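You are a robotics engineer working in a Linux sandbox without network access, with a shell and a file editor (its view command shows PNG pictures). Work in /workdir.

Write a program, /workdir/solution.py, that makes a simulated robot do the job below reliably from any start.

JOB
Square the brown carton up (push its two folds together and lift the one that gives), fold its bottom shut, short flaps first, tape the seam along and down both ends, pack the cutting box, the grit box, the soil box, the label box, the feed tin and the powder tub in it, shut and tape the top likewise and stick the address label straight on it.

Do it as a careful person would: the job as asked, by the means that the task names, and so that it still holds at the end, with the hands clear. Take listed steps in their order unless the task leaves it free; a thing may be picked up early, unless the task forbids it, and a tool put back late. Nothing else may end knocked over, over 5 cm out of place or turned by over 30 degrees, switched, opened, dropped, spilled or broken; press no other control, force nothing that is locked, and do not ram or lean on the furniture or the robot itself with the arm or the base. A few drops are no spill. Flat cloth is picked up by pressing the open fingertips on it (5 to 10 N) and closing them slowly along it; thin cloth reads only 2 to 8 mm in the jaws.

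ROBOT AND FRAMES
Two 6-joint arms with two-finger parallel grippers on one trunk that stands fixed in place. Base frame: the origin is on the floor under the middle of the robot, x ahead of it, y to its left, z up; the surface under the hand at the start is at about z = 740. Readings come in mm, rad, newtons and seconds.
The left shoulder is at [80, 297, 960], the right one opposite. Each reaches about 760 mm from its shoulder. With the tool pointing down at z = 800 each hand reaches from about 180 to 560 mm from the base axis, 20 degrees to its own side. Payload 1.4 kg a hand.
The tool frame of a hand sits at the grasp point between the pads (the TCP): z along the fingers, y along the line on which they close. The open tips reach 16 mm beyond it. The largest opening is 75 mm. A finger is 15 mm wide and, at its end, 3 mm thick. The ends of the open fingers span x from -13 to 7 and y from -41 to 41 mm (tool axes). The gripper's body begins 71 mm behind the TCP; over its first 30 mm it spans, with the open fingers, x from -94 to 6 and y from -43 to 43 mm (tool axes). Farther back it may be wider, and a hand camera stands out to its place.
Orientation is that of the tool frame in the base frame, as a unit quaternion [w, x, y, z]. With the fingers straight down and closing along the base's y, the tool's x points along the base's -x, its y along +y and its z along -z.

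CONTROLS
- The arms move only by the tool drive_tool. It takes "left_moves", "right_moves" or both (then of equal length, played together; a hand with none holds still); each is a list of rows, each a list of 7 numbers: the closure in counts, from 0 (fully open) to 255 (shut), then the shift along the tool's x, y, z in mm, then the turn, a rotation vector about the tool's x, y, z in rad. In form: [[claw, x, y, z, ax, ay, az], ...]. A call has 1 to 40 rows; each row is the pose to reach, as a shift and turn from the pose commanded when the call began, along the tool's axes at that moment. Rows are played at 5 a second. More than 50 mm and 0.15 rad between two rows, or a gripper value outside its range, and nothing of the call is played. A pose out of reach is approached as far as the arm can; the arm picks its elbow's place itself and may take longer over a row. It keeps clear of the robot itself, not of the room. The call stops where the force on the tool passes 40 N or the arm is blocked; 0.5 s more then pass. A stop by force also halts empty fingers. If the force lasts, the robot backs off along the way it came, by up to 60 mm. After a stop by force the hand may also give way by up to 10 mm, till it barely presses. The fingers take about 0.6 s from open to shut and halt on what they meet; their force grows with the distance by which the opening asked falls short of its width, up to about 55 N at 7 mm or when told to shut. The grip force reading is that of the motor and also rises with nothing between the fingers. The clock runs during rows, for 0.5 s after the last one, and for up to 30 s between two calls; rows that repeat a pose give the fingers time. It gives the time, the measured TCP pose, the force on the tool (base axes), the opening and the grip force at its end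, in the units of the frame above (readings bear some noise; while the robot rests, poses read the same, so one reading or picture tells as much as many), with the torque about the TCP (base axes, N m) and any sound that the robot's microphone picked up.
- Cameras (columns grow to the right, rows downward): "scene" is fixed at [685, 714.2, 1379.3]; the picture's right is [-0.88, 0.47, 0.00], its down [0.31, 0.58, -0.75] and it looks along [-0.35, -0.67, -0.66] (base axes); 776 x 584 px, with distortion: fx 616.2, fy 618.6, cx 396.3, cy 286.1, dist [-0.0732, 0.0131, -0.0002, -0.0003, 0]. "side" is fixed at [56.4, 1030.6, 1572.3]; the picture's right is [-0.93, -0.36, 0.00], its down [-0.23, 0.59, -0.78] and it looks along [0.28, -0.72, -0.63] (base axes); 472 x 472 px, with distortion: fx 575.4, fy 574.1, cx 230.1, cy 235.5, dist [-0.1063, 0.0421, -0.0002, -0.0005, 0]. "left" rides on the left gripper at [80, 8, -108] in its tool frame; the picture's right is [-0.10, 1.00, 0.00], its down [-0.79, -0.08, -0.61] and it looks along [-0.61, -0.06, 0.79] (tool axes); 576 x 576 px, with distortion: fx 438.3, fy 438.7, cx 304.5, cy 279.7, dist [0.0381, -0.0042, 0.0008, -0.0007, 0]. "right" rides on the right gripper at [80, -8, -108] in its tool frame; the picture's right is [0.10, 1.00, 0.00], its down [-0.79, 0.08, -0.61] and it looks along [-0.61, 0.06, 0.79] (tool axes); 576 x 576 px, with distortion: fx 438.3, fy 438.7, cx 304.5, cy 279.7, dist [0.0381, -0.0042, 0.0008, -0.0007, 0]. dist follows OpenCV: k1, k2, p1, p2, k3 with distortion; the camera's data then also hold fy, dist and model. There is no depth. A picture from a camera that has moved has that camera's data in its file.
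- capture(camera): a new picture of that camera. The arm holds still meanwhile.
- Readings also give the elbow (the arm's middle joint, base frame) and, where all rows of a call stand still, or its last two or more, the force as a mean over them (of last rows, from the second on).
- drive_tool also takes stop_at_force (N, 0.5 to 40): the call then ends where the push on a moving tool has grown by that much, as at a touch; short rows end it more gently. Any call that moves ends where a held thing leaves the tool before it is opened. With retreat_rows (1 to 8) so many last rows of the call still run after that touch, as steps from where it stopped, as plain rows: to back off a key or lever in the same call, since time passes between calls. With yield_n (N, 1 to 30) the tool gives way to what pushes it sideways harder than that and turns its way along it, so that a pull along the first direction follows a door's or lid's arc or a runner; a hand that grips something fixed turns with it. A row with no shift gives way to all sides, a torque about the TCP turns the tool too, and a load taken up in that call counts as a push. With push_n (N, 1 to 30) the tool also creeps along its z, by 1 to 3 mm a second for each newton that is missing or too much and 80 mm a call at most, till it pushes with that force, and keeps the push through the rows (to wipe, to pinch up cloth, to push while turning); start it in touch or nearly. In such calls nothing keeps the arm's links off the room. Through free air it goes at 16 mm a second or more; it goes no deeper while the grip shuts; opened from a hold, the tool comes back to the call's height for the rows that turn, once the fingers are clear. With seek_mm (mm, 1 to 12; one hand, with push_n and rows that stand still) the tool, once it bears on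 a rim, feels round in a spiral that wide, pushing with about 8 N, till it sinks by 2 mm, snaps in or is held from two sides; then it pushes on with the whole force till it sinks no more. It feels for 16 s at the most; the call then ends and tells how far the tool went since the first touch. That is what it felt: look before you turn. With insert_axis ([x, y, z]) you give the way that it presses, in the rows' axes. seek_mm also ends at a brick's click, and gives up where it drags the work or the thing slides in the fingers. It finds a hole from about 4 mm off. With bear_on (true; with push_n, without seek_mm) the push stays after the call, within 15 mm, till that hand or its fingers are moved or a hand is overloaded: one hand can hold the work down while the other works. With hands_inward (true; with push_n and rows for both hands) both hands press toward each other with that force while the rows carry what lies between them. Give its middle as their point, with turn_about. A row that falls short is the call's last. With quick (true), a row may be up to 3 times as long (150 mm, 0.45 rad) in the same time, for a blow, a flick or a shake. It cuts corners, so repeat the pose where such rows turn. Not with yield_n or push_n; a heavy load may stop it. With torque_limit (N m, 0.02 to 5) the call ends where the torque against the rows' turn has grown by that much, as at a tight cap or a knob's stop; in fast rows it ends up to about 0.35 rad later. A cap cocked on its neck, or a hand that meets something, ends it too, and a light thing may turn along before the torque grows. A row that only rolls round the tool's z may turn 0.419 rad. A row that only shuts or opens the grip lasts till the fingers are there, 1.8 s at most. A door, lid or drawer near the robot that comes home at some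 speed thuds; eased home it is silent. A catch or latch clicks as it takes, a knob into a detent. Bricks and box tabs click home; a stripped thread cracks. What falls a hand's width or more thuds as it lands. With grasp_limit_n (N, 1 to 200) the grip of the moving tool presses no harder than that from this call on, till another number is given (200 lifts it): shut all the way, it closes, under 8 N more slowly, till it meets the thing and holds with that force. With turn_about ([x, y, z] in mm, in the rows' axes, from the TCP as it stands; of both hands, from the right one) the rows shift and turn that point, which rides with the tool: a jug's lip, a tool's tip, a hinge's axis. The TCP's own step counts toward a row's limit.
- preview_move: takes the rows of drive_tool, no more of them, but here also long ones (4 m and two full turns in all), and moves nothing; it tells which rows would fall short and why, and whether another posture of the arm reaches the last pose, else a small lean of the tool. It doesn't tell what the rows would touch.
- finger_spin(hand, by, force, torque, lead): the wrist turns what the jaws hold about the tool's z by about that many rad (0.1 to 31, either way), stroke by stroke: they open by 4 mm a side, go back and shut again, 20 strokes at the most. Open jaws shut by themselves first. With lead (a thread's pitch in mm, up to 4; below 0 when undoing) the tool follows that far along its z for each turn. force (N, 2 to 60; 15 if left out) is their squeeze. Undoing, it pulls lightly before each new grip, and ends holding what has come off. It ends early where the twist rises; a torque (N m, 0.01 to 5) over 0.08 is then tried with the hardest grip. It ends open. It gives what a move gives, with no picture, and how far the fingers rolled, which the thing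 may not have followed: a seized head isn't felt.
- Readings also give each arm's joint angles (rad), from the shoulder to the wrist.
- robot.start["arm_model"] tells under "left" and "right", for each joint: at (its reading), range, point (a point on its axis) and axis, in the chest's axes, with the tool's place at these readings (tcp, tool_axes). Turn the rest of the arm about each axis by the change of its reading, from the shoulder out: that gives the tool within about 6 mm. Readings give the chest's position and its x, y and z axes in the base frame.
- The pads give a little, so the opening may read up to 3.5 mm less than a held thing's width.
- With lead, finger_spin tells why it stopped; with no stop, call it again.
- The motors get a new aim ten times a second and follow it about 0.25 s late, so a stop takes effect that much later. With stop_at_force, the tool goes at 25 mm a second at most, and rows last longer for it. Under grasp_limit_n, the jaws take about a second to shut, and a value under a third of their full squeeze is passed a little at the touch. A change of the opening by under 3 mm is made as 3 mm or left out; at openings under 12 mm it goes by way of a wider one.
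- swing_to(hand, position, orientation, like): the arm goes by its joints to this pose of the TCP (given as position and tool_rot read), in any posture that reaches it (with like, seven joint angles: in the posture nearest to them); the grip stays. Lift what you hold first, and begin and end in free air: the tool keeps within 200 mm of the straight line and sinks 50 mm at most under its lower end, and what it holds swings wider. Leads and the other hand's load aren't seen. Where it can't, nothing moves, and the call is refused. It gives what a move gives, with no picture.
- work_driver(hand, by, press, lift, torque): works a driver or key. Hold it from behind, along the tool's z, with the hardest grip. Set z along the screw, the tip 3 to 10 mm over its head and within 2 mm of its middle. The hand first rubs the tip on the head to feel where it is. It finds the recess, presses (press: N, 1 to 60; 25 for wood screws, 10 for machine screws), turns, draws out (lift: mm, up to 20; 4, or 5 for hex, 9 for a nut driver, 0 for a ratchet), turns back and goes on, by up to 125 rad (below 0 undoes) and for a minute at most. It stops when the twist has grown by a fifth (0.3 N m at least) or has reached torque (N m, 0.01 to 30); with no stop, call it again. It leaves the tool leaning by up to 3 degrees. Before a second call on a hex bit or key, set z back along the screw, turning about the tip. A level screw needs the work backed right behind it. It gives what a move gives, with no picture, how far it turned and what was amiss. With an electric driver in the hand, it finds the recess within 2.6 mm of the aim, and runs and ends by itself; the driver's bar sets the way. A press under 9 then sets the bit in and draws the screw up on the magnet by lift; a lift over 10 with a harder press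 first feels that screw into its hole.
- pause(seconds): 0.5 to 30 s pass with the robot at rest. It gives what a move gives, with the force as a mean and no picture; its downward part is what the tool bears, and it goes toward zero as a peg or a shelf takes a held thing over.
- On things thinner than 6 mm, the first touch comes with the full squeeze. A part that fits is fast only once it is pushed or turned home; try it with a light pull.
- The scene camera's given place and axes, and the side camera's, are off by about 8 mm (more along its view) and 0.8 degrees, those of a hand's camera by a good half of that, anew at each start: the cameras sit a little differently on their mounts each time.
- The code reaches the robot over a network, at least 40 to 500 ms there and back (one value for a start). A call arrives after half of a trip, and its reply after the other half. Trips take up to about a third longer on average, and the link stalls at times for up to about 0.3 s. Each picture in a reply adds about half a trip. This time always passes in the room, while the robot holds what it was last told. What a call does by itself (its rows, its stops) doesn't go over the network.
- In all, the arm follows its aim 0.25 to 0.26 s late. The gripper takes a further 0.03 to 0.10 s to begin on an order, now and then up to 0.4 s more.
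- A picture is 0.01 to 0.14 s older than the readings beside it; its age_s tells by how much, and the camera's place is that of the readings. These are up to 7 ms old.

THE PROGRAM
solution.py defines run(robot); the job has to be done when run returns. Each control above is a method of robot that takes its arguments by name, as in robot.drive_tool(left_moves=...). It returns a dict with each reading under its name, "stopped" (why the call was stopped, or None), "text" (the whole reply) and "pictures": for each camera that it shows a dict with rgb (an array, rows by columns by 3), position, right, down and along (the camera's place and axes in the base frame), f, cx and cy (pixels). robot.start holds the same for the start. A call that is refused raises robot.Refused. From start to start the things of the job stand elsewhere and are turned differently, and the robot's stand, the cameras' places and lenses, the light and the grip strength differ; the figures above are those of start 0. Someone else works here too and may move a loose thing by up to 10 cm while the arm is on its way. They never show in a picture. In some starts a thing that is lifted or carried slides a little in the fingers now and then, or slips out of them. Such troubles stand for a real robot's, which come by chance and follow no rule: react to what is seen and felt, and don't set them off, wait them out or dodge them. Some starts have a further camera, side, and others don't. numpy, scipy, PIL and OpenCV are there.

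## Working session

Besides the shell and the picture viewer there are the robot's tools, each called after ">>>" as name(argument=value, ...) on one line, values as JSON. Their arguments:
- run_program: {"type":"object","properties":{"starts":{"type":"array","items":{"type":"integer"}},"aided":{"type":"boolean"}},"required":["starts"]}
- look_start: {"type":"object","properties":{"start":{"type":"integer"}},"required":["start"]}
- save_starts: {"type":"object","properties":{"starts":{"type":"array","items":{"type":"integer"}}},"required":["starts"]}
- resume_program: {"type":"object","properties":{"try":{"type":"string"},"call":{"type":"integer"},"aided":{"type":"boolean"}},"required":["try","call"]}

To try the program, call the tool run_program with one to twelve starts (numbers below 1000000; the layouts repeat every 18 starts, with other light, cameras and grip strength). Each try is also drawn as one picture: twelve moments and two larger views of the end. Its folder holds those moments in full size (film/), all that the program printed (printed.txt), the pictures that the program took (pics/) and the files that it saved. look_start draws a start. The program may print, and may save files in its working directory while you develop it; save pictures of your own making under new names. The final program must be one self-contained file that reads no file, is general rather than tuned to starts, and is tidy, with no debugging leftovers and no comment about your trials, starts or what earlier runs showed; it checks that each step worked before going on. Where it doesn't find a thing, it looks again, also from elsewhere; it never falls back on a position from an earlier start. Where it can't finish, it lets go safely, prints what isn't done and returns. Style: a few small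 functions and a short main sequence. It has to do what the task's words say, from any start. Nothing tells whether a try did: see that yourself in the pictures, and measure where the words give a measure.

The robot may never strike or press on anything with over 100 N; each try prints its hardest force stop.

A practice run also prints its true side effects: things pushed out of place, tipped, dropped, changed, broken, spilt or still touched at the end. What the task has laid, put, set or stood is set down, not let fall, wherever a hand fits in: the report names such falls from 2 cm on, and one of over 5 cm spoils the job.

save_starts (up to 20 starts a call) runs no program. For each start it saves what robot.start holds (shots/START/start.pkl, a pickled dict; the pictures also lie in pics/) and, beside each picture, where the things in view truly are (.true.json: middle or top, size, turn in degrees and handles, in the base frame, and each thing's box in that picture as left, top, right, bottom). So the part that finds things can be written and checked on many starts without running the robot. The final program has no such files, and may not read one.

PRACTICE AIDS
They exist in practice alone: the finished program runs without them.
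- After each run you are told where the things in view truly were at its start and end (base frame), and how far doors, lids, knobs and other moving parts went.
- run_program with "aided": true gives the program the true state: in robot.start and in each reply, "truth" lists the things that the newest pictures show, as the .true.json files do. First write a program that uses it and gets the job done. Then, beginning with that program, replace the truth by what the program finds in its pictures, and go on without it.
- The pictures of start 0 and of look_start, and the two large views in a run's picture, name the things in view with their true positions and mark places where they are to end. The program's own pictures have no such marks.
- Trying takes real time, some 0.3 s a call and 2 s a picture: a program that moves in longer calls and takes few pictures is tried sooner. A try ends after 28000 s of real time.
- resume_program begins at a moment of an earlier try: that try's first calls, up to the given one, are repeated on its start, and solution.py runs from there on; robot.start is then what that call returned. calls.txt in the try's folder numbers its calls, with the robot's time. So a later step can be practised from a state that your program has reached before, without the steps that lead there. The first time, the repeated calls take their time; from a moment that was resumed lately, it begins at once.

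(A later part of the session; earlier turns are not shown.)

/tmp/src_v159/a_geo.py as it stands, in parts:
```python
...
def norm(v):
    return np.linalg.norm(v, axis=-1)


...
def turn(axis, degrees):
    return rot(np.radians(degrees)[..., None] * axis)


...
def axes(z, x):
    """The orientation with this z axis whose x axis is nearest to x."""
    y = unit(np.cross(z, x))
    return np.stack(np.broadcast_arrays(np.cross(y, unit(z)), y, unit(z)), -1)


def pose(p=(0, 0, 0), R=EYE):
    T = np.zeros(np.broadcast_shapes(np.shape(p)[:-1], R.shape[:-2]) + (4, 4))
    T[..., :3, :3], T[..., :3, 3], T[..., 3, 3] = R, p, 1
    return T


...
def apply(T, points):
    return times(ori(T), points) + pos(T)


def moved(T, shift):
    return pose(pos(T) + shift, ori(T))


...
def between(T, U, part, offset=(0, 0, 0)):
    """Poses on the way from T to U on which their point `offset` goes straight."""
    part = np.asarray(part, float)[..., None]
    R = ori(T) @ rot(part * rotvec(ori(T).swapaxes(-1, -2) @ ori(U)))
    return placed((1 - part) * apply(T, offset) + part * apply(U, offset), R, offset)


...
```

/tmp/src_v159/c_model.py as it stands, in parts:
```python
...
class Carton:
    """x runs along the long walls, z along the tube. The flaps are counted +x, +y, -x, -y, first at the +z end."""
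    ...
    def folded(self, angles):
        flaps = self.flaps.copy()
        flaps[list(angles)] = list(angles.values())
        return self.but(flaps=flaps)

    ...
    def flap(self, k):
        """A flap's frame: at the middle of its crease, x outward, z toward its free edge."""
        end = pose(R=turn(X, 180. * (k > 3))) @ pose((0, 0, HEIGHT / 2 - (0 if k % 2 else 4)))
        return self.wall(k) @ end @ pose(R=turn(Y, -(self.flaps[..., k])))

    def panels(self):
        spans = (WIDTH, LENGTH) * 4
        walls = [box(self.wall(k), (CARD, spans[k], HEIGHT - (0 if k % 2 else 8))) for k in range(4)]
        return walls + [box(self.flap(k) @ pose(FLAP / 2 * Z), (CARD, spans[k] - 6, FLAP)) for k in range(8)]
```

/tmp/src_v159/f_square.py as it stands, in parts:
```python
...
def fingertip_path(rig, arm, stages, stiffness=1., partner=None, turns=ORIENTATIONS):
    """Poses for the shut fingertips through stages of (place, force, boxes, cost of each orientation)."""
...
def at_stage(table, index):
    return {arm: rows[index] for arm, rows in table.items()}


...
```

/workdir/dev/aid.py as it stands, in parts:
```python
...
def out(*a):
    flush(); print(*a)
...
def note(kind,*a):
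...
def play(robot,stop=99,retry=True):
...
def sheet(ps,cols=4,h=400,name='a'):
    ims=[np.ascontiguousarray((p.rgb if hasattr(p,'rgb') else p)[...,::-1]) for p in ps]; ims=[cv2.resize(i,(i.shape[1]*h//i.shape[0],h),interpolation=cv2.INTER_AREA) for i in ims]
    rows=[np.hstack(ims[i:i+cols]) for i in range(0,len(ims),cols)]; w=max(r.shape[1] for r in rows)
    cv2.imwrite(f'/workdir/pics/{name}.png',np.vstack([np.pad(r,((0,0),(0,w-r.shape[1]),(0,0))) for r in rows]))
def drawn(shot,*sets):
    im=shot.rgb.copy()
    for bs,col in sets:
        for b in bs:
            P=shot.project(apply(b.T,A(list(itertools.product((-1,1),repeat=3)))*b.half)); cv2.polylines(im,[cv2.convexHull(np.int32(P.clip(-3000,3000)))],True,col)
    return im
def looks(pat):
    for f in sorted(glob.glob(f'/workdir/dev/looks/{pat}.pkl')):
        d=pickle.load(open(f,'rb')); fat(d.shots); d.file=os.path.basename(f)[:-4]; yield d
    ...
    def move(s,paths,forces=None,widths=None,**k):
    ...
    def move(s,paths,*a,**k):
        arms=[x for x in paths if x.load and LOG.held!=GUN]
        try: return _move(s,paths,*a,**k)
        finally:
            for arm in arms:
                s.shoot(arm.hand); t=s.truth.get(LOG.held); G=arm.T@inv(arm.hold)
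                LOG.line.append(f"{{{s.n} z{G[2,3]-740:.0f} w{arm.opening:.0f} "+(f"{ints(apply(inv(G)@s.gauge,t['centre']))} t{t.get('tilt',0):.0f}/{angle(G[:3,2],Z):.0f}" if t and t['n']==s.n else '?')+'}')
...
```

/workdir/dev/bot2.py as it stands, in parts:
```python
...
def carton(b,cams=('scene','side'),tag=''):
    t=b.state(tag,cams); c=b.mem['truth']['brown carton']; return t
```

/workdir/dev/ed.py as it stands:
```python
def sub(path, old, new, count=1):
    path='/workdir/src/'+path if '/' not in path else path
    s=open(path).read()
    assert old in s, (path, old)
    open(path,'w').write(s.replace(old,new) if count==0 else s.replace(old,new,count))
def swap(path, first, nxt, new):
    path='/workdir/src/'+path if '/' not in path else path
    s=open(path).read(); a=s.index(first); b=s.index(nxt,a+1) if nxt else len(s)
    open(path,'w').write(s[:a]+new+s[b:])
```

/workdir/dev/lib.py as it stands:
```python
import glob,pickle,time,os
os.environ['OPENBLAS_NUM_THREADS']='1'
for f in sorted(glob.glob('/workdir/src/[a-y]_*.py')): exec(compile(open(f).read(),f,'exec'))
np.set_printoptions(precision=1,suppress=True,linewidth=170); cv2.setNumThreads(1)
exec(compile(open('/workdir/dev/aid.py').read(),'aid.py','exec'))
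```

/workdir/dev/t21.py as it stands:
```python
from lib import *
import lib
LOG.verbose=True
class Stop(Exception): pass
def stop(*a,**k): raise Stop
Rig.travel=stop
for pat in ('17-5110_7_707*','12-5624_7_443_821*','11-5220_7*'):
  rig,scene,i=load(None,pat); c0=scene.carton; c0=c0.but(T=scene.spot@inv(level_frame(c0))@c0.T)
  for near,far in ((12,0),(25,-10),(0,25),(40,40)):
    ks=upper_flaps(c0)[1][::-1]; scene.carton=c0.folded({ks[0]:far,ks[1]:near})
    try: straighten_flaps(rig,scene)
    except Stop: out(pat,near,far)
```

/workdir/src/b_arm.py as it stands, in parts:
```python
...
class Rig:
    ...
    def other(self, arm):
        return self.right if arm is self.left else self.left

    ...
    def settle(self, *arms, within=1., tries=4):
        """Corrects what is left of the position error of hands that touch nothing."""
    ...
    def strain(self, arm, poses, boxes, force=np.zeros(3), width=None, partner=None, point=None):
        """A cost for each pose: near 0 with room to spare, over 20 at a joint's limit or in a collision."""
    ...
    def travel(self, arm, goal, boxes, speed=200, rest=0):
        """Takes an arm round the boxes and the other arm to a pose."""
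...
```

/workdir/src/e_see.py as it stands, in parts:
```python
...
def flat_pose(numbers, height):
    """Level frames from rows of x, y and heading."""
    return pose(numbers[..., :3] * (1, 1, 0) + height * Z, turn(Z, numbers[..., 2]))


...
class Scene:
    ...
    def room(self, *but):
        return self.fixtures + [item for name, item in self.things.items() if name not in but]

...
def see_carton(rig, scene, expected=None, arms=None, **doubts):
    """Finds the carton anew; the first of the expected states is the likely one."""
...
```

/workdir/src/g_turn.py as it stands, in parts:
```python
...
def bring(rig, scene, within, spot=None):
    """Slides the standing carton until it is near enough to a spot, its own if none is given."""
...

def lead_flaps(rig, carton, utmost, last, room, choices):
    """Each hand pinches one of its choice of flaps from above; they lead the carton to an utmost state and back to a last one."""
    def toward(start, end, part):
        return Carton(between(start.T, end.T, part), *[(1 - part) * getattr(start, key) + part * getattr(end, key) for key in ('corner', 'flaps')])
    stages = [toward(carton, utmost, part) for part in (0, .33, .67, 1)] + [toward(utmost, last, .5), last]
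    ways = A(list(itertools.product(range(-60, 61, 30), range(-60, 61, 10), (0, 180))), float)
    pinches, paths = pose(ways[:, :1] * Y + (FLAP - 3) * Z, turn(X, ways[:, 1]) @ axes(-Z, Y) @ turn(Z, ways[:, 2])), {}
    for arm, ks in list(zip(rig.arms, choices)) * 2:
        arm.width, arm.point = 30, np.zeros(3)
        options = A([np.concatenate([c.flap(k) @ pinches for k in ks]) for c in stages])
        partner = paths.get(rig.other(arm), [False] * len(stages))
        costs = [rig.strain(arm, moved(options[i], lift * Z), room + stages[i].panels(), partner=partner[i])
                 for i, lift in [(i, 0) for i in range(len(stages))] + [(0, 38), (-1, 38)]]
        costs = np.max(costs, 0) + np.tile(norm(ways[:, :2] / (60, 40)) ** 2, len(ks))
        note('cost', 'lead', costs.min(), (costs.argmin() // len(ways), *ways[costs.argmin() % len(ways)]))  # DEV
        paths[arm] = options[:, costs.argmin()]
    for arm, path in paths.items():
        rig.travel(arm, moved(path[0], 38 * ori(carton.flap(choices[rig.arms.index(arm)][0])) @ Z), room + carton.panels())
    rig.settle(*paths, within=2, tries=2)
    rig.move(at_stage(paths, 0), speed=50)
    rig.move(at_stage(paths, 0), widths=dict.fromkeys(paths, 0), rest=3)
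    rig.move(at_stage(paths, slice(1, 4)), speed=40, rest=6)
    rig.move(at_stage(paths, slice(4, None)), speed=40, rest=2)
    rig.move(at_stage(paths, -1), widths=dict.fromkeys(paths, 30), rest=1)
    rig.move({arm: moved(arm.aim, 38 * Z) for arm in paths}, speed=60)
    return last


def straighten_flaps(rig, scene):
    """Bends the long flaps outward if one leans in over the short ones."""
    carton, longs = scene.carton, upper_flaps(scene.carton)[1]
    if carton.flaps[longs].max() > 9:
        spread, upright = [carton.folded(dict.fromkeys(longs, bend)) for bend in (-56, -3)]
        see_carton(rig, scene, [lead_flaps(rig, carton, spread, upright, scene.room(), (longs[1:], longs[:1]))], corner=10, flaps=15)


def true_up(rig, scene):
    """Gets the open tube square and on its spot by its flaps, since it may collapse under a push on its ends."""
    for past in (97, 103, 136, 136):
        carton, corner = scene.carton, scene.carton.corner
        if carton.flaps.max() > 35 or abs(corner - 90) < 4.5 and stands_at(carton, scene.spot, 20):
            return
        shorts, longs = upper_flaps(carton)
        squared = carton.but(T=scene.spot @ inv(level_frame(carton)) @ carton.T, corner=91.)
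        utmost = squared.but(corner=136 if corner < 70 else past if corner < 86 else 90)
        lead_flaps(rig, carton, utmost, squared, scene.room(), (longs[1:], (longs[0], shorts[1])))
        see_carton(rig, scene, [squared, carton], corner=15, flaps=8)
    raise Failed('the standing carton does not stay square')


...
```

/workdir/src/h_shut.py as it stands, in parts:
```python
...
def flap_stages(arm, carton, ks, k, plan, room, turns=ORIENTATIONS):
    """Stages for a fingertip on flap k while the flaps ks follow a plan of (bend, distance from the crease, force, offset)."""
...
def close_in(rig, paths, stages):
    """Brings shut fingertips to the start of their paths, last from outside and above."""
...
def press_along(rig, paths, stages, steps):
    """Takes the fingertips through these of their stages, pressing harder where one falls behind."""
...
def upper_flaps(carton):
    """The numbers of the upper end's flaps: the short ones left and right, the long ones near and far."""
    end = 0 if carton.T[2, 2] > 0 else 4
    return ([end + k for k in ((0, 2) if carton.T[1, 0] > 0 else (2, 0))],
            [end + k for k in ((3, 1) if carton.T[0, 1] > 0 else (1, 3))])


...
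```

```bash
cd /workdir/dev; cat > /tmp/e.py <<'E'
from ed import *
swap('g_turn.py','def lead_flaps','def straighten_flaps','''def lead_flaps(rig, carton, utmost, last, room, choices, width):
    """Each hand takes one of its choice of flaps from above between its jaws; they lead the carton to an utmost state and back to a last."""
    def toward(start, end, part):
        return Carton(between(start.T, end.T, part), *[(1 - part) * getattr(start, key) + part * getattr(end, key) for key in ('corner', 'flaps')])

    def holds(c, k):
        lean = ori(c.but(flaps=.55 * np.minimum(c.flaps, 0)).flap(k))
        return pose(apply(c.flap(k), ways[:, :1] * Y + (FLAP - 3) * Z), lean @ turn(X, ways[:, 1]) @ axes(-Z, Y) @ turn(Z, ways[:, 2]))
    stages = [toward(carton, utmost, part) for part in (0, .33, .67, 1)] + [toward(utmost, last, .5), last]
    ways, paths = A(list(itertools.product(range(-60, 61, 30), range(-60, 61, 10), (0, 180))), float), {}
    for arm, ks in list(zip(rig.arms, choices)) * 2:
        arm.width, arm.point = 30, np.zeros(3)
        options = A([np.concatenate([holds(c, k) for k in ks]) for c in stages])
        partner = paths.get(rig.other(arm), [False] * len(stages))
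        costs = [rig.strain(arm, moved(options[i], lift * Z), room + stages[i].panels(), partner=partner[i])
                 for i, lift in [(i, 0) for i in range(len(stages))] + [(0, 38), (-1, 38)]]
        costs = np.max(costs, 0) + np.tile(norm(ways[:, :2] / (60, 40)) ** 2, len(ks))
        note('cost', 'lead', costs.min(), (costs.argmin() // len(ways), *ways[costs.argmin() % len(ways)]))  # DEV
        paths[arm] = options[:, costs.argmin()]
    for arm, path in paths.items():
        rig.travel(arm, moved(path[0], 38 * Z), room + carton.panels())
    rig.settle(*paths, within=2, tries=2)
    rig.move(at_stage(paths, 0), speed=50)
    rig.move(at_stage(paths, 0), widths=dict.fromkeys(paths, width), rest=3)
    rig.move(at_stage(paths, slice(1, 4)), speed=40, rest=6)
    rig.move(at_stage(paths, slice(4, None)), speed=40, rest=2)
    rig.move(at_stage(paths, -1), widths=dict.fromkeys(paths, 30), rest=1)
    rig.move({arm: moved(arm.aim, 38 * Z) for arm in paths}, speed=60)
    return last


''')
sub('g_turn.py',"(longs[1:], longs[:1]))], corner=10","(longs[1:], longs[:1]), 20)], corner=10")
sub('g_turn.py',"(longs[1:], (longs[0], shorts[1])))","(longs[1:], (longs[0], shorts[1])), 0)")
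sub('g_turn.py',"for bend in (-56, -3)","for bend in (-60, -3)")
E
PYTHONPATH=. python3 /tmp/e.py; python3 t21.py
```

```text
    lead:1(0 30 -20 0) lead:0(0 0 -10 180) lead:1(0 30 -20 0) lead:0(0 0 -10 180)
17-5110_7_707* 12 0
    lead:1(0 30 -20 0) lead:0(0 0 0 180) lead:1(0 30 -20 0) lead:0(0 0 0 180)
17-5110_7_707* 25 -10
    lead:1(0 30 -20 0) lead:0(0 30 -10 180) lead:1(0 30 -20 0) lead:0(0 30 -10 180)
17-5110_7_707* 0 25
    lead:1(0 30 -20 0) lead:4(0 60 -10 180) lead:3(0 60 -50 0) lead:1(0 60 -10 180)
17-5110_7_707* 40 40
    lead:1(0 30 -20 0) lead:0(0 0 -10 180) lead:1(0 30 -20 0) lead:0(0 0 -10 180)
12-5624_7_443_821* 12 0
    lead:1(0 30 -20 0) lead:0(0 0 0 180) lead:1(0 30 -20 0) lead:0(0 0 0 180)
12-5624_7_443_821* 25 -10
    lead:1(0 30 -20 0) lead:0(0 30 0 180) lead:1(0 30 -20 0) lead:0(0 30 0 180)
12-5624_7_443_821* 0 25
    lead:1(0 30 -20 0) lead:6(0 60 0 180) lead:3(0 60 -60 0) lead:1(0 60 0 180)
12-5624_7_443_821* 40 40
    lead:0(0 0 -20 0) lead:1(0 30 0 180) lead:1(0 30 -20 0) lead:0(0 30 0 180)
11-5220_7* 12 0
    lead:0(0 0 -20 0) lead:0(0 0 0 180) lead:1(0 30 -30 0) lead:0(0 0 0 180)
11-5220_7* 25 -10
    lead:0(0 0 -20 0) lead:1(0 30 -10 180) lead:0(0 0 -20 0) lead:1(0 30 -10 180)
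11-5220_7* 0 25
    lead:0(0 0 -20 0) lead:40(0 -30 40 0) lead:8(0 -60 -30 0) lead:34(0 30 50 0)
11-5220_7* 40 40
```

```bash
cd /workdir/dev; cat > exp.py <<'E'
from lib import *
import lib
_s=lib.straighten_flaps; done=[]
def spoil(rig,scene):
    if scene.packed and not done and rig.tag[:2] in('00','03'):
        done.append(1); carton=scene.carton; ks=upper_flaps(carton)[1][::-1]; carton.flaps[ks[rig.tag[:2]=='00']]=-14
        plan=[(*p,0) for p in((-16,72,0),(0,72,2),(20,72,5),(45,71,6),(76,68,6))]
        stages = {arm: flap_stages(arm, carton, ks, k, plan, scene.room()) for arm, k in zip(rig.arms, ks)}; paths = {}
        for arm in rig.arms * 2: paths[arm] = fingertip_path(rig, arm, stages[arm], partner=paths.get(rig.other(arm)))
        close_in(rig, paths, stages); press_along(rig, paths, stages, range(1, len(plan)))
        rig.move(at_stage(paths, slice(-2, 0, -1)), dict.fromkeys(paths, 0 * Z), speed=90)
        see_carton(rig,scene,[carton.folded({k:18 for k in ks})],flaps=20); out('spoilt'); bring(rig,scene,20)
    _s(rig,scene)
lib.straighten_flaps=spoil
def run(robot):
    play(robot)
E
rm -f log* ../pics/a.png routes/*; cp -r ../src /tmp/src_v165
```

```text
(no output)
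```

>>> run_program(starts=[54,55,56,57,58,59], aided=true)

```text
start 54: the program ran to its end; ended at 614 s after 283 calls; force stops 0; side effects: pk carton back bottom is still touched; pk carton front bottom is still touched; picture: runs/165_start54/film.png
truly, at the start (base frame, mm): brown carton middle [429.0, 21.0, 742.0], turned -90.0 degrees; cutting box middle [272.0, 385.0, 760.0], turned 95.0 degrees; brown carton inside top [384.0, 21.0, 828.0], turned -90.0 degrees; grit box middle [316.0, 240.0, 759.0], turned 174.0 degrees; soil box middle [412.0, 363.0, 760.0], turned -18.0 degrees; label box middle [443.0, 209.0, 752.0], turned 26.0 degrees; feed tin middle [526.0, 367.0, 759.0], turned 14.0 degrees; powder tub middle [561.0, 184.0, 760.0], turned 93.0 degrees; address label middle [611.0, -191.0, 815.0], turned -98.0 degrees; brown carton front bottom flap middle [335.0, 22.0, 742.0], turned to 0.0 degrees (shut 90.0, open 0.0); brown carton left bottom flap middle [339.0, 57.0, 749.0], turned to 0.0 degrees (shut 90.0, open 0.0); brown carton back bottom flap middle [334.0, -148.0, 752.0], turned to 0.0 degrees (shut 90.0, open 0.0); brown carton left wall middle [429.0, 56.0, 749.0], turned to 2.0 degrees (shut 90.0, open 0.0); brown carton back wall middle [428.0, -149.0, 752.0], turned to 178.0 degrees (shut 90.0, open 0.0); brown carton left top flap middle [519.0, 56.0, 749.0], turned to 0.0 degrees (shut 90.0, open 0.0); brown carton front top flap middle [523.0, 21.0, 742.0], turned to 0.0 degrees (shut 90.0, open 0.0)
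truly, at the end (base frame, mm): brown carton middle [340.0, -120.0, 876.0], turned -41.0 degrees; cutting box middle [272.0, 385.0, 760.0], turned 95.0 degrees; brown carton inside top [397.0, -54.0, 921.0], turned -41.0 degrees; grit box middle [316.0, 240.0, 759.0], turned 174.0 degrees; soil box middle [412.0, 363.0, 760.0], turned -18.0 degrees; label box middle [443.0, 209.0, 752.0], turned 26.0 degrees; feed tin middle [526.0, 367.0, 759.0], turned 14.0 degrees; powder tub middle [561.0, 184.0, 760.0], turned 93.0 degrees; address label middle [611.0, -191.0, 815.0], turned -98.0 degrees; brown carton back bottom flap middle [430.0, -26.0, 927.0], turned to 90.3 degrees (shut 90.0, open 0.0); brown carton front bottom flap middle [368.0, -87.0, 927.0], turned to 90.3 degrees (shut 90.0, open 0.0); brown carton left bottom flap middle [339.0, -6.0, 921.0], turned to 92.5 degrees (shut 90.0, open 0.0); brown carton right bottom flap middle [460.0, -107.0, 921.0], turned to 93.1 degrees (shut 90.0, open 0.0); brown carton back wall middle [459.0, 7.0, 876.0], turned to 92.3 degrees (shut 90.0, open 0.0); brown carton left wall middle [307.0, 23.0, 876.0], turned to 87.7 degrees (shut 90.0, open 0.0); brown carton right wall middle [492.0, -136.0, 876.0], turned to 87.7 degrees (shut 90.0, open 0.0)
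truly, parts that move: brown carton front bottom flap turns from 90 (shut) to 0 (open) degrees: 0 at the start, -4.9 to 90.5 on the way, 90.3 at the end; brown carton left bottom flap turns from 90 (shut) to 0 (open) degrees: 0 at the start, 0 to 154.9 on the way, 92.5 at the end; brown carton back bottom flap turns from 90 (shut) to 0 (open) degrees: 0 at the start, -1.6 to 90.5 on the way, 90.3 at the end; brown carton left wall turns from 90 (shut) to 0 (open) degrees: 2 at the start, 2 to 102.3 on the way, 87.7 at the end; brown carton back wall turns from 90 (shut) to 0 (open) degrees: 178 at the start, 45 to 178 on the way, 92.3 at the end; brown carton left top flap turns from 90 (shut) to 0 (open) degrees: 0 at the start, 0 to 0 on the way, 0 at the end; brown carton front top flap turns from 90 (shut) to 0 (open) degrees: 0 at the start, -1.5 to 0.5 on the way, 0.5 at the end; brown carton right bottom flap turns from 90 (shut) to 0 (open) degrees: -0 at the start, -0 to 156.1 on the way, 93.1 at the end

start 55: the program ran to its end; ended at 1234 s after 691 calls; force stops 0; side effects: none; picture: runs/165_start55/film.png
truly, at the start (base frame, mm): brown carton middle [340.0, 21.0, 742.0], turned -86.0 degrees; cutting box middle [280.0, 230.0, 760.0], turned -137.0 degrees; brown carton inside top [295.0, 18.0, 828.0], turned -86.0 degrees; grit box middle [399.0, 218.0, 759.0], turned 176.0 degrees; soil box middle [258.0, 367.0, 760.0], turned 91.0 degrees; label box middle [406.0, 402.0, 752.0], turned 10.0 degrees; feed tin middle [525.0, 59.0, 759.0], turned 119.0 degrees; powder tub middle [551.0, -21.0, 760.0], turned -118.0 degrees; address label middle [698.0, -201.0, 815.0], turned -100.0 degrees; brown carton front bottom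 flap middle [246.0, 15.0, 742.0], turned to 0.0 degrees (shut 90.0, open 0.0); brown carton left bottom flap middle [248.0, 50.0, 749.0], turned to 0.0 degrees (shut 90.0, open 0.0); brown carton back bottom flap middle [257.0, -155.0, 752.0], turned to 0.0 degrees (shut 90.0, open 0.0); brown carton left wall middle [337.0, 56.0, 749.0], turned to 2.0 degrees (shut 90.0, open 0.0); brown carton back wall middle [350.0, -149.0, 752.0], turned to 178.0 degrees (shut 90.0, open 0.0); brown carton right bottom flap middle [263.0, -190.0, 745.0], turned to -0.0 degrees (shut 90.0, open 0.0); brown carton right wall middle [353.0, -184.0, 745.0], turned to 2.0 degrees (shut 90.0, open 0.0)
truly, at the end (base frame, mm): brown carton middle [464.0, 8.0, 792.0], turned -91.0 degrees; address label middle [420.0, 9.0, 845.0], turned -1.0 degrees; brown carton left top flap middle [380.0, 88.0, 839.0], turned to 89.9 degrees (shut 90.0, open 0.0); brown carton left wall middle [380.0, 131.0, 792.0], turned to 89.1 degrees (shut 90.0, open 0.0); brown carton right top flap middle [375.0, -70.0, 839.0], turned to 89.9 degrees (shut 90.0, open 0.0); brown carton right wall middle [375.0, -113.0, 792.0], turned to 89.1 degrees (shut 90.0, open 0.0); brown carton back top flap middle [334.0, 9.0, 843.0], turned to 90.0 degrees (shut 90.0, open 0.0); green tape gun middle [507.0, -371.0, 769.0], turned 3.0 degrees; brown carton left bottom flap middle [380.0, 88.0, 745.0], turned to 89.7 degrees (shut 90.0, open 0.0); brown carton back wall middle [291.0, 10.0, 792.0], turned to 90.9 degrees (shut 90.0, open 0.0); brown carton front top flap middle [421.0, 9.0, 843.0], turned to 90.2 degrees (shut 90.0, open 0.0)
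truly, parts that move: brown carton front bottom flap turns from 90 (shut) to 0 (open) degrees: 0 at the start, -3.1 to 90.5 on the way, 90 at the end; brown carton left bottom flap turns from 90 (shut) to 0 (open) degrees: 0 at the start, 0 to 152.6 on the way, 89.7 at the end; brown carton back bottom flap turns from 90 (shut) to 0 (open) degrees: 0 at the start, -1.6 to 90.5 on the way, 90 at the end; brown carton left wall turns from 90 (shut) to 0 (open) degrees: 2 at the start, 2 to 100.1 on the way, 89.1 at the end; brown carton back wall turns from 90 (shut) to 0 (open) degrees: 178 at the start, 45 to 178 on the way, 90.9 at the end; brown carton right bottom flap turns from 90 (shut) to 0 (open) degrees: -0 at the start, -0 to 157 on the way, 89.7 at the end; brown carton right wall turns from 90 (shut) to 0 (open) degrees: 2 at the start, 2 to 135 on the way, 89.1 at the end; brown carton back top flap turns from 90 (shut) to 0 (open) degrees: 0 at the start, 0 to 90.3 on the way, 90 at the end

start 56: the program ran to its end; ended at 1197 s after 647 calls; force stops 0; side effects: none; picture: runs/165_start56/film.png
truly, at the start (base frame, mm): brown carton middle [325.0, -85.0, 742.0], turned -90.0 degrees; cutting box middle [264.0, 311.0, 760.0], turned -105.0 degrees; brown carton inside top [280.0, -85.0, 828.0], turned -90.0 degrees; grit box middle [262.0, 190.0, 759.0], turned -96.0 degrees; soil box middle [526.0, 287.0, 760.0], turned 19.0 degrees; label box middle [384.0, 205.0, 752.0], turned 173.0 degrees; feed tin middle [393.0, 319.0, 759.0], turned 40.0 degrees; powder tub middle [513.0, 77.0, 760.0], turned 65.0 degrees; address label middle [550.0, -310.0, 815.0], turned -90.0 degrees; brown carton left wall middle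 [325.0, -50.0, 749.0], turned to 2.0 degrees (shut 90.0, open 0.0); brown carton left bottom flap middle [235.0, -50.0, 749.0], turned to 0.0 degrees (shut 90.0, open 0.0); brown carton left top flap middle [415.0, -50.0, 749.0], turned to 0.0 degrees (shut 90.0, open 0.0); brown carton front bottom flap middle [231.0, -85.0, 742.0], turned to 0.0 degrees (shut 90.0, open 0.0); brown carton front top flap middle [419.0, -85.0, 742.0], turned to 0.0 degrees (shut 90.0, open 0.0); brown carton back wall middle [325.0, -255.0, 752.0], turned to 178.0 degrees (shut 90.0, open 0.0); brown carton back bottom flap middle [231.0, -255.0, 752.0], turned to 0.0 degrees (shut 90.0, open 0.0)
truly, at the end (base frame, mm): brown carton middle [471.0, 34.0, 792.0], turned -84.0 degrees; address label middle [425.0, 32.0, 846.0], turned 6.0 degrees; brown carton left top flap middle [374.0, 106.0, 839.0], turned to 89.9 degrees (shut 90.0, open 0.0); green tape gun middle [359.0, -509.0, 769.0], turned 10.0 degrees; brown carton right top flap middle [394.0, -51.0, 839.0], turned to 89.9 degrees (shut 90.0, open 0.0); brown carton right wall middle [397.0, -94.0, 792.0], turned to 91.9 degrees (shut 90.0, open 0.0); brown carton back top flap middle [340.0, 26.0, 843.0], turned to 89.9 degrees (shut 90.0, open 0.0); brown carton back wall middle [298.0, 21.0, 792.0], turned to 88.1 degrees (shut 90.0, open 0.0); brown carton front top flap middle [428.0, 29.0, 843.0], turned to 90.2 degrees (shut 90.0, open 0.0); label feeder middle [576.0, -310.0, 777.0], turned -90.0 degrees
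truly, parts that move: brown carton left wall turns from 90 (shut) to 0 (open) degrees: 2 at the start, 2 to 100.7 on the way, 91.9 at the end; brown carton left bottom flap turns from 90 (shut) to 0 (open) degrees: 0 at the start, 0 to 154.5 on the way, 89.7 at the end; brown carton left top flap turns from 90 (shut) to 0 (open) degrees: 0 at the start, -1.5 to 126.2 on the way, 89.9 at the end; brown carton front bottom flap turns from 90 (shut) to 0 (open) degrees: 0 at the start, -5 to 90.3 on the way, 90 at the end; brown carton front top flap turns from 90 (shut) to 0 (open) degrees: 0 at the start, -0.3 to 90.3 on the way, 90.2 at the end; brown carton back wall turns from 90 (shut) to 0 (open) degrees: 178 at the start, 45 to 178 on the way, 88.1 at the end; brown carton back bottom flap turns from 90 (shut) to 0 (open) degrees: 0 at the start, -1.5 to 90.3 on the way, 90 at the end; brown carton back top flap turns from 90 (shut) to 0 (open) degrees: 0 at the start, -0.1 to 90.3 on the way, 89.9 at the end

start 57: the program ran to its end; ended at 1284 s after 679 calls; force stops 2, the hardest at 59 N; side effects: pk carton left top is still touched; pk carton right top is still touched; picture: runs/165_start57/film.png
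truly, at the start (base frame, mm): brown carton middle [363.0, -22.0, 742.0], turned -83.0 degrees; cutting box middle [454.0, 362.0, 760.0], turned -60.0 degrees; brown carton inside top [318.0, -27.0, 828.0], turned -83.0 degrees; grit box middle [364.0, 221.0, 759.0], turned 94.0 degrees; soil box middle [307.0, 348.0, 760.0], turned -125.0 degrees; label box middle [504.0, 251.0, 752.0], turned -174.0 degrees; feed tin middle [550.0, 342.0, 759.0], turned 15.0 degrees; powder tub middle [555.0, 182.0, 760.0], turned -164.0 degrees; address label middle [650.0, -217.0, 815.0], turned -112.0 degrees; brown carton left bottom flap middle [269.0, 2.0, 749.0], turned to 0.0 degrees (shut 90.0, open 0.0); brown carton front bottom flap middle [269.0, -33.0, 742.0], turned to 0.0 degrees (shut 90.0, open 0.0); brown carton left wall middle [358.0, 13.0, 749.0], turned to 2.0 degrees (shut 90.0, open 0.0); brown carton back bottom flap middle [290.0, -202.0, 752.0], turned to 0.0 degrees (shut 90.0, open 0.0); brown carton left top flap middle [448.0, 24.0, 749.0], turned to 0.0 degrees (shut 90.0, open 0.0); brown carton back wall middle [383.0, -191.0, 752.0], turned to 178.0 degrees (shut 90.0, open 0.0); brown carton front top flap middle [456.0, -11.0, 742.0], turned to 0.0 degrees (shut 90.0, open 0.0)
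truly, at the end (base frame, mm): brown carton middle [471.0, -17.0, 792.0], turned -35.0 degrees; grit box middle [445.0, -42.0, 765.0], turned 142.0 degrees; soil box middle [459.0, -164.0, 767.0], turned 145.0 degrees; label box middle [405.0, -81.0, 758.0], turned 140.0 degrees; feed tin middle [504.0, -82.0, 766.0], turned -19.0 degrees; powder tub middle [512.0, -130.0, 767.0], turned 139.0 degrees; address label middle [650.0, -217.0, 815.0], turned -112.0 degrees; brown carton right top flap middle [519.0, -157.0, 882.0], turned to 2.5 degrees (shut 90.0, open 0.0); brown carton left top flap middle [322.0, -18.0, 882.0], turned to 1.5 degrees (shut 90.0, open 0.0); brown carton right wall middle [521.0, -158.0, 792.0], turned to 89.9 degrees (shut 90.0, open 0.0); brown carton left wall middle [321.0, -18.0, 792.0], turned to 89.9 degrees (shut 90.0, open 0.0); brown carton right bottom flap middle [485.0, -133.0, 745.0], turned to 89.7 degrees (shut 90.0, open 0.0); brown carton front top flap middle [456.0, -38.0, 877.0], turned to 37.2 degrees (shut 90.0, open 0.0); brown carton back top flap middle [386.0, -137.0, 877.0], turned to 37.9 degrees (shut 90.0, open 0.0); brown carton back wall middle [371.0, -159.0, 792.0], turned to 90.1 degrees (shut 90.0, open 0.0); label feeder middle [674.0, -227.0, 777.0], turned -112.0 degrees
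truly, parts that move: brown carton left bottom flap turns from 90 (shut) to 0 (open) degrees: 0 at the start, 0 to 157 on the way, 89.7 at the end; brown carton front bottom flap turns from 90 (shut) to 0 (open) degrees: 0 at the start, -2.1 to 90.5 on the way, 90 at the end; brown carton left wall turns from 90 (shut) to 0 (open) degrees: 2 at the start, 2 to 100.8 on the way, 89.9 at the end; brown carton back bottom flap turns from 90 (shut) to 0 (open) degrees: 0 at the start, -1.8 to 90.6 on the way, 90 at the end; brown carton left top flap turns from 90 (shut) to 0 (open) degrees: 0 at the start, -1.5 to 2.6 on the way, 1.5 at the end; brown carton back wall turns from 90 (shut) to 0 (open) degrees: 178 at the start, 45 to 178 on the way, 90.1 at the end; brown carton front top flap turns from 90 (shut) to 0 (open) degrees: 0 at the start, 0 to 77.8 on the way, 37.2 at the end; brown carton right bottom flap turns from 90 (shut) to 0 (open) degrees: -0 at the start, -0 to 154.5 on the way, 89.7 at the end

start 58: the program ran to its end; ended at 1149 s after 629 calls; force stops 0; side effects: none; picture: runs/165_start58/film.png
truly, at the start (base frame, mm): brown carton middle [427.0, -56.0, 742.0], turned -83.0 degrees; cutting box middle [509.0, 241.0, 760.0], turned 22.0 degrees; brown carton inside top [383.0, -62.0, 828.0], turned -83.0 degrees; grit box middle [430.0, 145.0, 759.0], turned 157.0 degrees; soil box middle [635.0, 305.0, 760.0], turned -121.0 degrees; label box middle [516.0, 332.0, 752.0], turned -4.0 degrees; feed tin middle [683.0, 80.0, 759.0], turned 33.0 degrees; powder tub middle [594.0, 162.0, 760.0], turned 90.0 degrees; address label middle [814.0, -263.0, 815.0], turned -83.0 degrees; brown carton front bottom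 flap middle [334.0, -68.0, 742.0], turned to 0.0 degrees (shut 90.0, open 0.0); brown carton left bottom flap middle [333.0, -33.0, 749.0], turned to 0.0 degrees (shut 90.0, open 0.0); brown carton back bottom flap middle [356.0, -237.0, 752.0], turned to 0.0 degrees (shut 90.0, open 0.0); brown carton left wall middle [422.0, -21.0, 749.0], turned to 2.0 degrees (shut 90.0, open 0.0); brown carton right bottom flap middle [364.0, -271.0, 745.0], turned to -0.0 degrees (shut 90.0, open 0.0); brown carton back wall middle [449.0, -225.0, 752.0], turned to 178.0 degrees (shut 90.0, open 0.0); brown carton front top flap middle [520.0, -44.0, 742.0], turned to 0.0 degrees (shut 90.0, open 0.0)
truly, at the end (base frame, mm): brown carton middle [510.0, 37.0, 792.0], turned -83.0 degrees; address label middle [465.0, 33.0, 845.0], turned 7.0 degrees; brown carton left top flap middle [415.0, 105.0, 839.0], turned to 90.0 degrees (shut 90.0, open 0.0); brown carton left wall middle [409.0, 147.0, 792.0], turned to 89.7 degrees (shut 90.0, open 0.0); brown carton back top flap middle [381.0, 21.0, 843.0], turned to 90.0 degrees (shut 90.0, open 0.0); brown carton right top flap middle [433.0, -52.0, 839.0], turned to 90.0 degrees (shut 90.0, open 0.0); brown carton right wall middle [439.0, -94.0, 792.0], turned to 89.7 degrees (shut 90.0, open 0.0); brown carton back wall middle [338.0, 16.0, 792.0], turned to 90.3 degrees (shut 90.0, open 0.0); brown carton front top flap middle [467.0, 32.0, 843.0], turned to 90.2 degrees (shut 90.0, open 0.0)
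truly, parts that move: brown carton front bottom flap turns from 90 (shut) to 0 (open) degrees: 0 at the start, -3.5 to 90.5 on the way, 90 at the end; brown carton left bottom flap turns from 90 (shut) to 0 (open) degrees: 0 at the start, 0 to 158 on the way, 89.7 at the end; brown carton back bottom flap turns from 90 (shut) to 0 (open) degrees: 0 at the start, -2.5 to 90.5 on the way, 90 at the end; brown carton left wall turns from 90 (shut) to 0 (open) degrees: 2 at the start, 2 to 100.8 on the way, 89.7 at the end; brown carton right bottom flap turns from 90 (shut) to 0 (open) degrees: -0 at the start, -0 to 153.2 on the way, 89.7 at the end; brown carton back wall turns from 90 (shut) to 0 (open) degrees: 178 at the start, 45 to 178 on the way, 90.3 at the end; brown carton front top flap turns from 90 (shut) to 0 (open) degrees: 0 at the start, 0 to 90.3 on the way, 90.2 at the end; brown carton left top flap turns from 90 (shut) to 0 (open) degrees: 0 at the start, -1.5 to 126.2 on the way, 90 at the end

start 59: the program ran to its end; ended at 1219 s after 625 calls; force stops 0; side effects: pk carton back top is still touched; pk carton front top is still touched; picture: runs/165_start59/film.png
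truly, at the start (base frame, mm): brown carton middle [450.0, -51.0, 742.0], turned -115.0 degrees; cutting box middle [375.0, 316.0, 760.0], turned -102.0 degrees; brown carton inside top [410.0, -32.0, 828.0], turned -115.0 degrees; grit box middle [418.0, 154.0, 759.0], turned 144.0 degrees; soil box middle [567.0, 254.0, 760.0], turned 174.0 degrees; label box middle [483.0, 375.0, 752.0], turned -17.0 degrees; feed tin middle [619.0, 29.0, 759.0], turned 3.0 degrees; powder tub middle [556.0, 147.0, 760.0], turned 39.0 degrees; address label middle [745.0, -257.0, 815.0], turned -80.0 degrees; brown carton back bottom flap middle [293.0, -165.0, 752.0], turned to 0.0 degrees (shut 90.0, open 0.0); brown carton front bottom flap middle [365.0, -11.0, 742.0], turned to 0.0 degrees (shut 90.0, open 0.0); brown carton back wall middle [378.0, -205.0, 752.0], turned to 178.0 degrees (shut 90.0, open 0.0); brown carton left bottom flap middle [384.0, 19.0, 749.0], turned to 0.0 degrees (shut 90.0, open 0.0); brown carton left wall middle [465.0, -19.0, 749.0], turned to 2.0 degrees (shut 90.0, open 0.0); brown carton back top flap middle [463.0, -245.0, 752.0], turned to 0.0 degrees (shut 90.0, open 0.0); brown carton right top flap middle [445.0, -275.0, 745.0], turned to -0.0 degrees (shut 90.0, open 0.0)
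truly, at the end (base frame, mm): brown carton middle [489.0, 5.0, 792.0], turned -42.0 degrees; soil box middle [452.0, -141.0, 767.0], turned 136.0 degrees; powder tub middle [512.0, -110.0, 767.0], turned -43.0 degrees; address label middle [745.0, -257.0, 815.0], turned -80.0 degrees; brown carton left top flap middle [373.0, -8.0, 839.0], turned to 90.0 degrees (shut 90.0, open 0.0); brown carton left wall middle [340.0, 21.0, 792.0], turned to 90.1 degrees (shut 90.0, open 0.0); brown carton front top flap middle [461.0, -27.0, 843.0], turned to 90.3 degrees (shut 90.0, open 0.0); brown carton back top flap middle [402.0, -92.0, 843.0], turned to 90.3 degrees (shut 90.0, open 0.0); brown carton back wall middle [374.0, -125.0, 792.0], turned to 89.9 degrees (shut 90.0, open 0.0); brown carton right top flap middle [491.0, -112.0, 839.0], turned to 90.0 degrees (shut 90.0, open 0.0); brown carton right bottom flap middle [491.0, -112.0, 745.0], turned to 89.7 degrees (shut 90.0, open 0.0); brown carton right wall middle [523.0, -141.0, 792.0], turned to 90.1 degrees (shut 90.0, open 0.0); leaflet middle [762.0, 98.0, 873.0], turned -90.0 degrees
truly, parts that move: brown carton back bottom flap turns from 90 (shut) to 0 (open) degrees: 0 at the start, -2.2 to 90.5 on the way, 90 at the end; brown carton front bottom flap turns from 90 (shut) to 0 (open) degrees: 0 at the start, -3 to 90.5 on the way, 90 at the end; brown carton back wall turns from 90 (shut) to 0 (open) degrees: 178 at the start, 45 to 178 on the way, 89.9 at the end; brown carton left bottom flap turns from 90 (shut) to 0 (open) degrees: 0 at the start, 0 to 156.3 on the way, 89.7 at the end; brown carton left wall turns from 90 (shut) to 0 (open) degrees: 2 at the start, 2 to 101 on the way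, 90.1 at the end; brown carton back top flap turns from 90 (shut) to 0 (open) degrees: 0 at the start, -0.1 to 90.3 on the way, 90.3 at the end; brown carton right top flap turns from 90 (shut) to 0 (open) degrees: -0 at the start, -0 to 118.3 on the way, 90 at the end; brown carton right bottom flap turns from 90 (shut) to 0 (open) degrees: -0 at the start, -0 to 150.9 on the way, 89.7 at the end
```

```bash
cd /workdir; mkdir -p /tmp/logs165; cp dev/log* /tmp/logs165/; python3 dev/show.py | cut -c1-1300; grep -A3 -B2 spoilt dev/log* | cut -c1-300; ls dev/routes
```

```text
=== 01-6499 ['scene', 'side'] 3 near 221 |0@56 |1@112 |2@156 |3@178 |4@198 [T] |5@268 |6@306 soill:11 cuttl:15 gritl:12 |7@482 |8@502 <512 r-arm>
Trouble: a long flap is not down [T] |9@605 |10@642 [label 5 2 0 12 q46] [label 0 0 0 q62]
DONE  end @691 sim 1234
=== 02--3814 ['scene', 'side'] 1 near 196 |0@56 [tape gu 58 e7 3 1 q40/1] |1@75 |2@112 pinch:41 |3@136 |4@157  [gun 3 -1 -7 0 59] [T] |5@224 <243 l-body> |6@262 feedl:10 [cutting 403 e8 32 2 q28/1] |7@460 |8@480  [gun 5 -1 -7 0 58] router:16 [T] |9@559 [tape gu 577 e6 3 1 q40/1] |10@593 [label 5 -1 0 12 q33] [label 1 -1 1 q46]
DONE  end @647 sim 1197
=== 03-5962 ['scene', 'side'] 2 near 255 |0@56 <62 stopped in row 3 (right hand): the held thing left the tool>
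Trouble: something slipped out of the right hand |1@96 |2@142  c163 at 379 -15 h151 k83 f[1 -1 13 1 0 0 0 0] | guess 23 -36 0 r13 | seen 2 1 0 r0 k1 f[1 2 1 0] q75/4 |3@164 |4@199  [T] |5@271 |6@309 soill:10 cuttl:15 gritl:13 |7@485 
spoilt 
Trouble: a flap does not give c534 at 377 -24 h128 k90 f[90 90 90 90 1 38 1 37] | guess 25 -20 0 r12 | seen 1 0 0 r0 k-0 f[0 -25 1 -26] q68/4 <574 stopped in row 5 (left hand): at 59 N>
Trouble: a flap does not give c584 at 432 -93 h142 k90 f[90 90 90 90 1 38 1 37] | guess -22 33 0 r3 | seen -1 1 0 r0 k-1 f[0 -32 1 -26] q66/4 
Trouble: a flap does not give c636 at 374 -30 h126 k90 f[90 90 90 90 1 38 1 37] | guess 39 -29 0 r11 | seen 1 0 0 r0 k0 f[1 -27 1 -27] q66/4 <677 stopped in row 5 (left hand): at 52 N>
Trouble: a flap does not give
FAILED 679 Failed('"fold in" failed four times') end @679 sim 1284
=== 04-8200 ['scene', 'side'] 2 near 313 |0@56 [tape gu 58 e8 4 1 q35/1] |1@94 |2@131 |3@155 tip:27 |4@176 [gun 3 0 -7 0 71] [T] |5@244 |6@282 label:10 cuttl:14 gritl:15 |7@444 |8@464 tip:26 <473 r-arm> [T] |9@542 [tape gu 560 e9 6 1 q39/1] |10@578 [label 1 3 0 12 q52] [label 2 0 0 q58]
DONE  end @629 sim 1149
=== 05-7702 ['scene', 'side'] 3 near 280 |0@56 [tape gu 58 e31 1 2 q28/1] |1@97  tip:22 |2@143 |3@166 tip:10 |4@186 [T] |5@254 |6@291 [powder 311 e-5 -6 0 q28/1] soill:15 cuttl:29 gritl:17 |7@464 |8@502 <539 stopped in row 4 (right hand): the held thing left the tool>
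Trouble: something slipped out of the right hand gun:115(100 -32 0)
Trouble: the right arm does not get where it should gun:115(100 -32 0)
Trouble: the right arm does not get where it should gun:115(100 -32 0)
Trouble: the right arm does not get where it should
FAILED 625 Failed('"seal" failed four times') end @625 sim 1218
=== 00-6586 ['scene', 'side'] 1 near 230 |0@56 [tape gu 58 e6 4 2 q20/1] |1@73 |2@118 c140 at 400 -54 h138 k89 f[1 1 13 1 0 0 0 0] | guess -8 13 0 r0 | seen 1 -4 0 r2 k1 f[2 -2 3 4] q67/4 |3@141 tip:11 c161 at 400 -48 h139 k88 f[93 -2 93 -2 0 0 0 0] | guess 1 -9 0 r3 | seen 2 -1 0 r2 k1 f[-15 -5 -4 5] q63/4 |4@162  c177 at 405 -47 h139 k90 f[93 90 93 90 0 0 0 0] | guess -3 -2 0 r1 | seen 7 0 0 r9 k5 f[-3 -80 -3 0] q48/3
Trouble: a long flap is not down c203 at 397 -36 h139 k88 f[93 90 92 90 0 0 0 0] | guess 4 3 0 r3 | seen 8 1 0 r11 k6 f[-3 0 -2 0] q48/3 [no rip ] [wall 17] [no rip ] [wall 33]
Trouble: the carton is not where it was seen <234 stopped in row 16 (right hand): the held thing left the tool>
Trouble: something slipped out of the right hand [tape gu 242 e-2 -2 6 q14/3] c249 at 335 43 h135 k88 f[93 53 92 54 0 0 0 0] | guess 70 -77 0 r7 | seen 2 0 0 r0 k-0 f[-14 -3 -4 -1] q71/4 c283 at 400 -51 h139 k88 f[93 90 92 90 0 0 0 0] | guess 4 4 0 r1 | seen 10 2 0 r13 k7 f[-3 -80 -2 0] q43/3
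Trouble: a long flap is not down
FAILED 283 Failed('"seal" failed four times') end @283 sim 613
dev/log_18892.txt-7 fold_in @485
dev/log_18892.txt-    c500(402 -44 h141 k89 f-1 38 -2 38)
dev/log_18892.txt:spoilt
dev/log_18892.txt-    lead:0(0 0 -20 0) lead:4(0 60 0 180) lead:1(0 30 -20 0) lead:3(0 60 10 180) c515 tip:5 tip:5
dev/log_18892.txt-Trouble: a flap does not give
dev/log_18892.txt-  c534 at 377 -24 h128 k90 f[90 90 90 90 1 38 1 37] | guess 25 -20 0 r12 | seen 1 0 0 r0 k-0 f[0 -25 1 -26] q68/4
```

```bash
cd /workdir/dev; f=$(grep -l '05-7702' /tmp/logs165/log_*); sed -n '/^8 seal/,$p' $f | cut -c1-700; sed -n '528,545p' ../runs/165_start59/calls.txt; ls looks | grep -E '05-7702_05[3-9]|00-6586_0[12]'; cat > t22.py <<'E'
from lib import *
ps=[]
for d in list(looks('05-7702_054*thing'))[:1]:
    ps+=[drawn(s,([box(flat_pose(d.found,769),SIZES[GUN])],(255,0,0))) for s in d.shots[:3]]
for d in looks('00-6586_0177*'):
    ps+=[drawn(s,(d.found.panels(),(255,0,0)),(d.true.panels(),(0,255,0))) for s in d.shots]
sheet(ps,3,450)
E
python3 t22.py
```

```text
8 seal @502
    tip:7 tip:4 c528(418 -57 h139 k90 f90 90 90 86) [gun 3 -3 -2 0 69] <539 stopped in row 4 (right hand): the held thing left the tool>
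Trouble: something slipped out of the right hand
    [tape gu 549 e-2 3 -4 q18/3] c556(418 -56 h138 k90 f88 53 88 51) c573(417 -57 h139 k90 f90 90 90 90) gun:115(100 -32 0)
Trouble: the right arm does not get where it should
    c582(418 -57 h139 k90 f88 53 88 53) c599(417 -57 h139 k90 f90 90 90 90) gun:115(100 -32 0)
Trouble: the right arm does not get where it should
    c608(418 -57 h139 k90 f88 53 88 53) c625(417 -57 h139 k90 f90 90 90 90) gun:115(100 -32 0)
Trouble: the right arm does not get where it should
FAILED 625 Failed('"seal" failed four times')
  end @625 sim 1218 real 982 cpu 111 mem 575
528 1017.7 s capture
529 1022.9 s drive_tool
530 1023.0 s capture
531 1024.5 s drive_tool
532 1025.6 s drive_tool
533 1026.7 s drive_tool
534 1028.0 s drive_tool
535 1029.1 s drive_tool
536 1030.8 s drive_tool
537 1030.9 s capture
538 1032.7 s drive_tool
539 1035.0 s drive_tool
540 1036.2 s drive_tool
541 1037.1 s swing_to
542 1040.0 s drive_tool
543 1041.5 s drive_tool
544 1042.4 s swing_to
545 1046.0 s drive_tool
00-6586_0117_carton.pkl
00-6586_0140_carton.pkl
00-6586_0161_carton.pkl
00-6586_0177_carton.pkl
00-6586_0186_carton.pkl
00-6586_0203_carton.pkl
00-6586_0206_thing.pkl
00-6586_0242_thing.pkl
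00-6586_0249_carton.pkl
00-6586_0266_carton.pkl
00-6586_0283_carton.pkl
05-7702_0530_thing.pkl
05-7702_0549_thing.pkl
05-7702_0556_carton.pkl
05-7702_0573_carton.pkl
05-7702_0582_carton.pkl
05-7702_0599_carton.pkl
```

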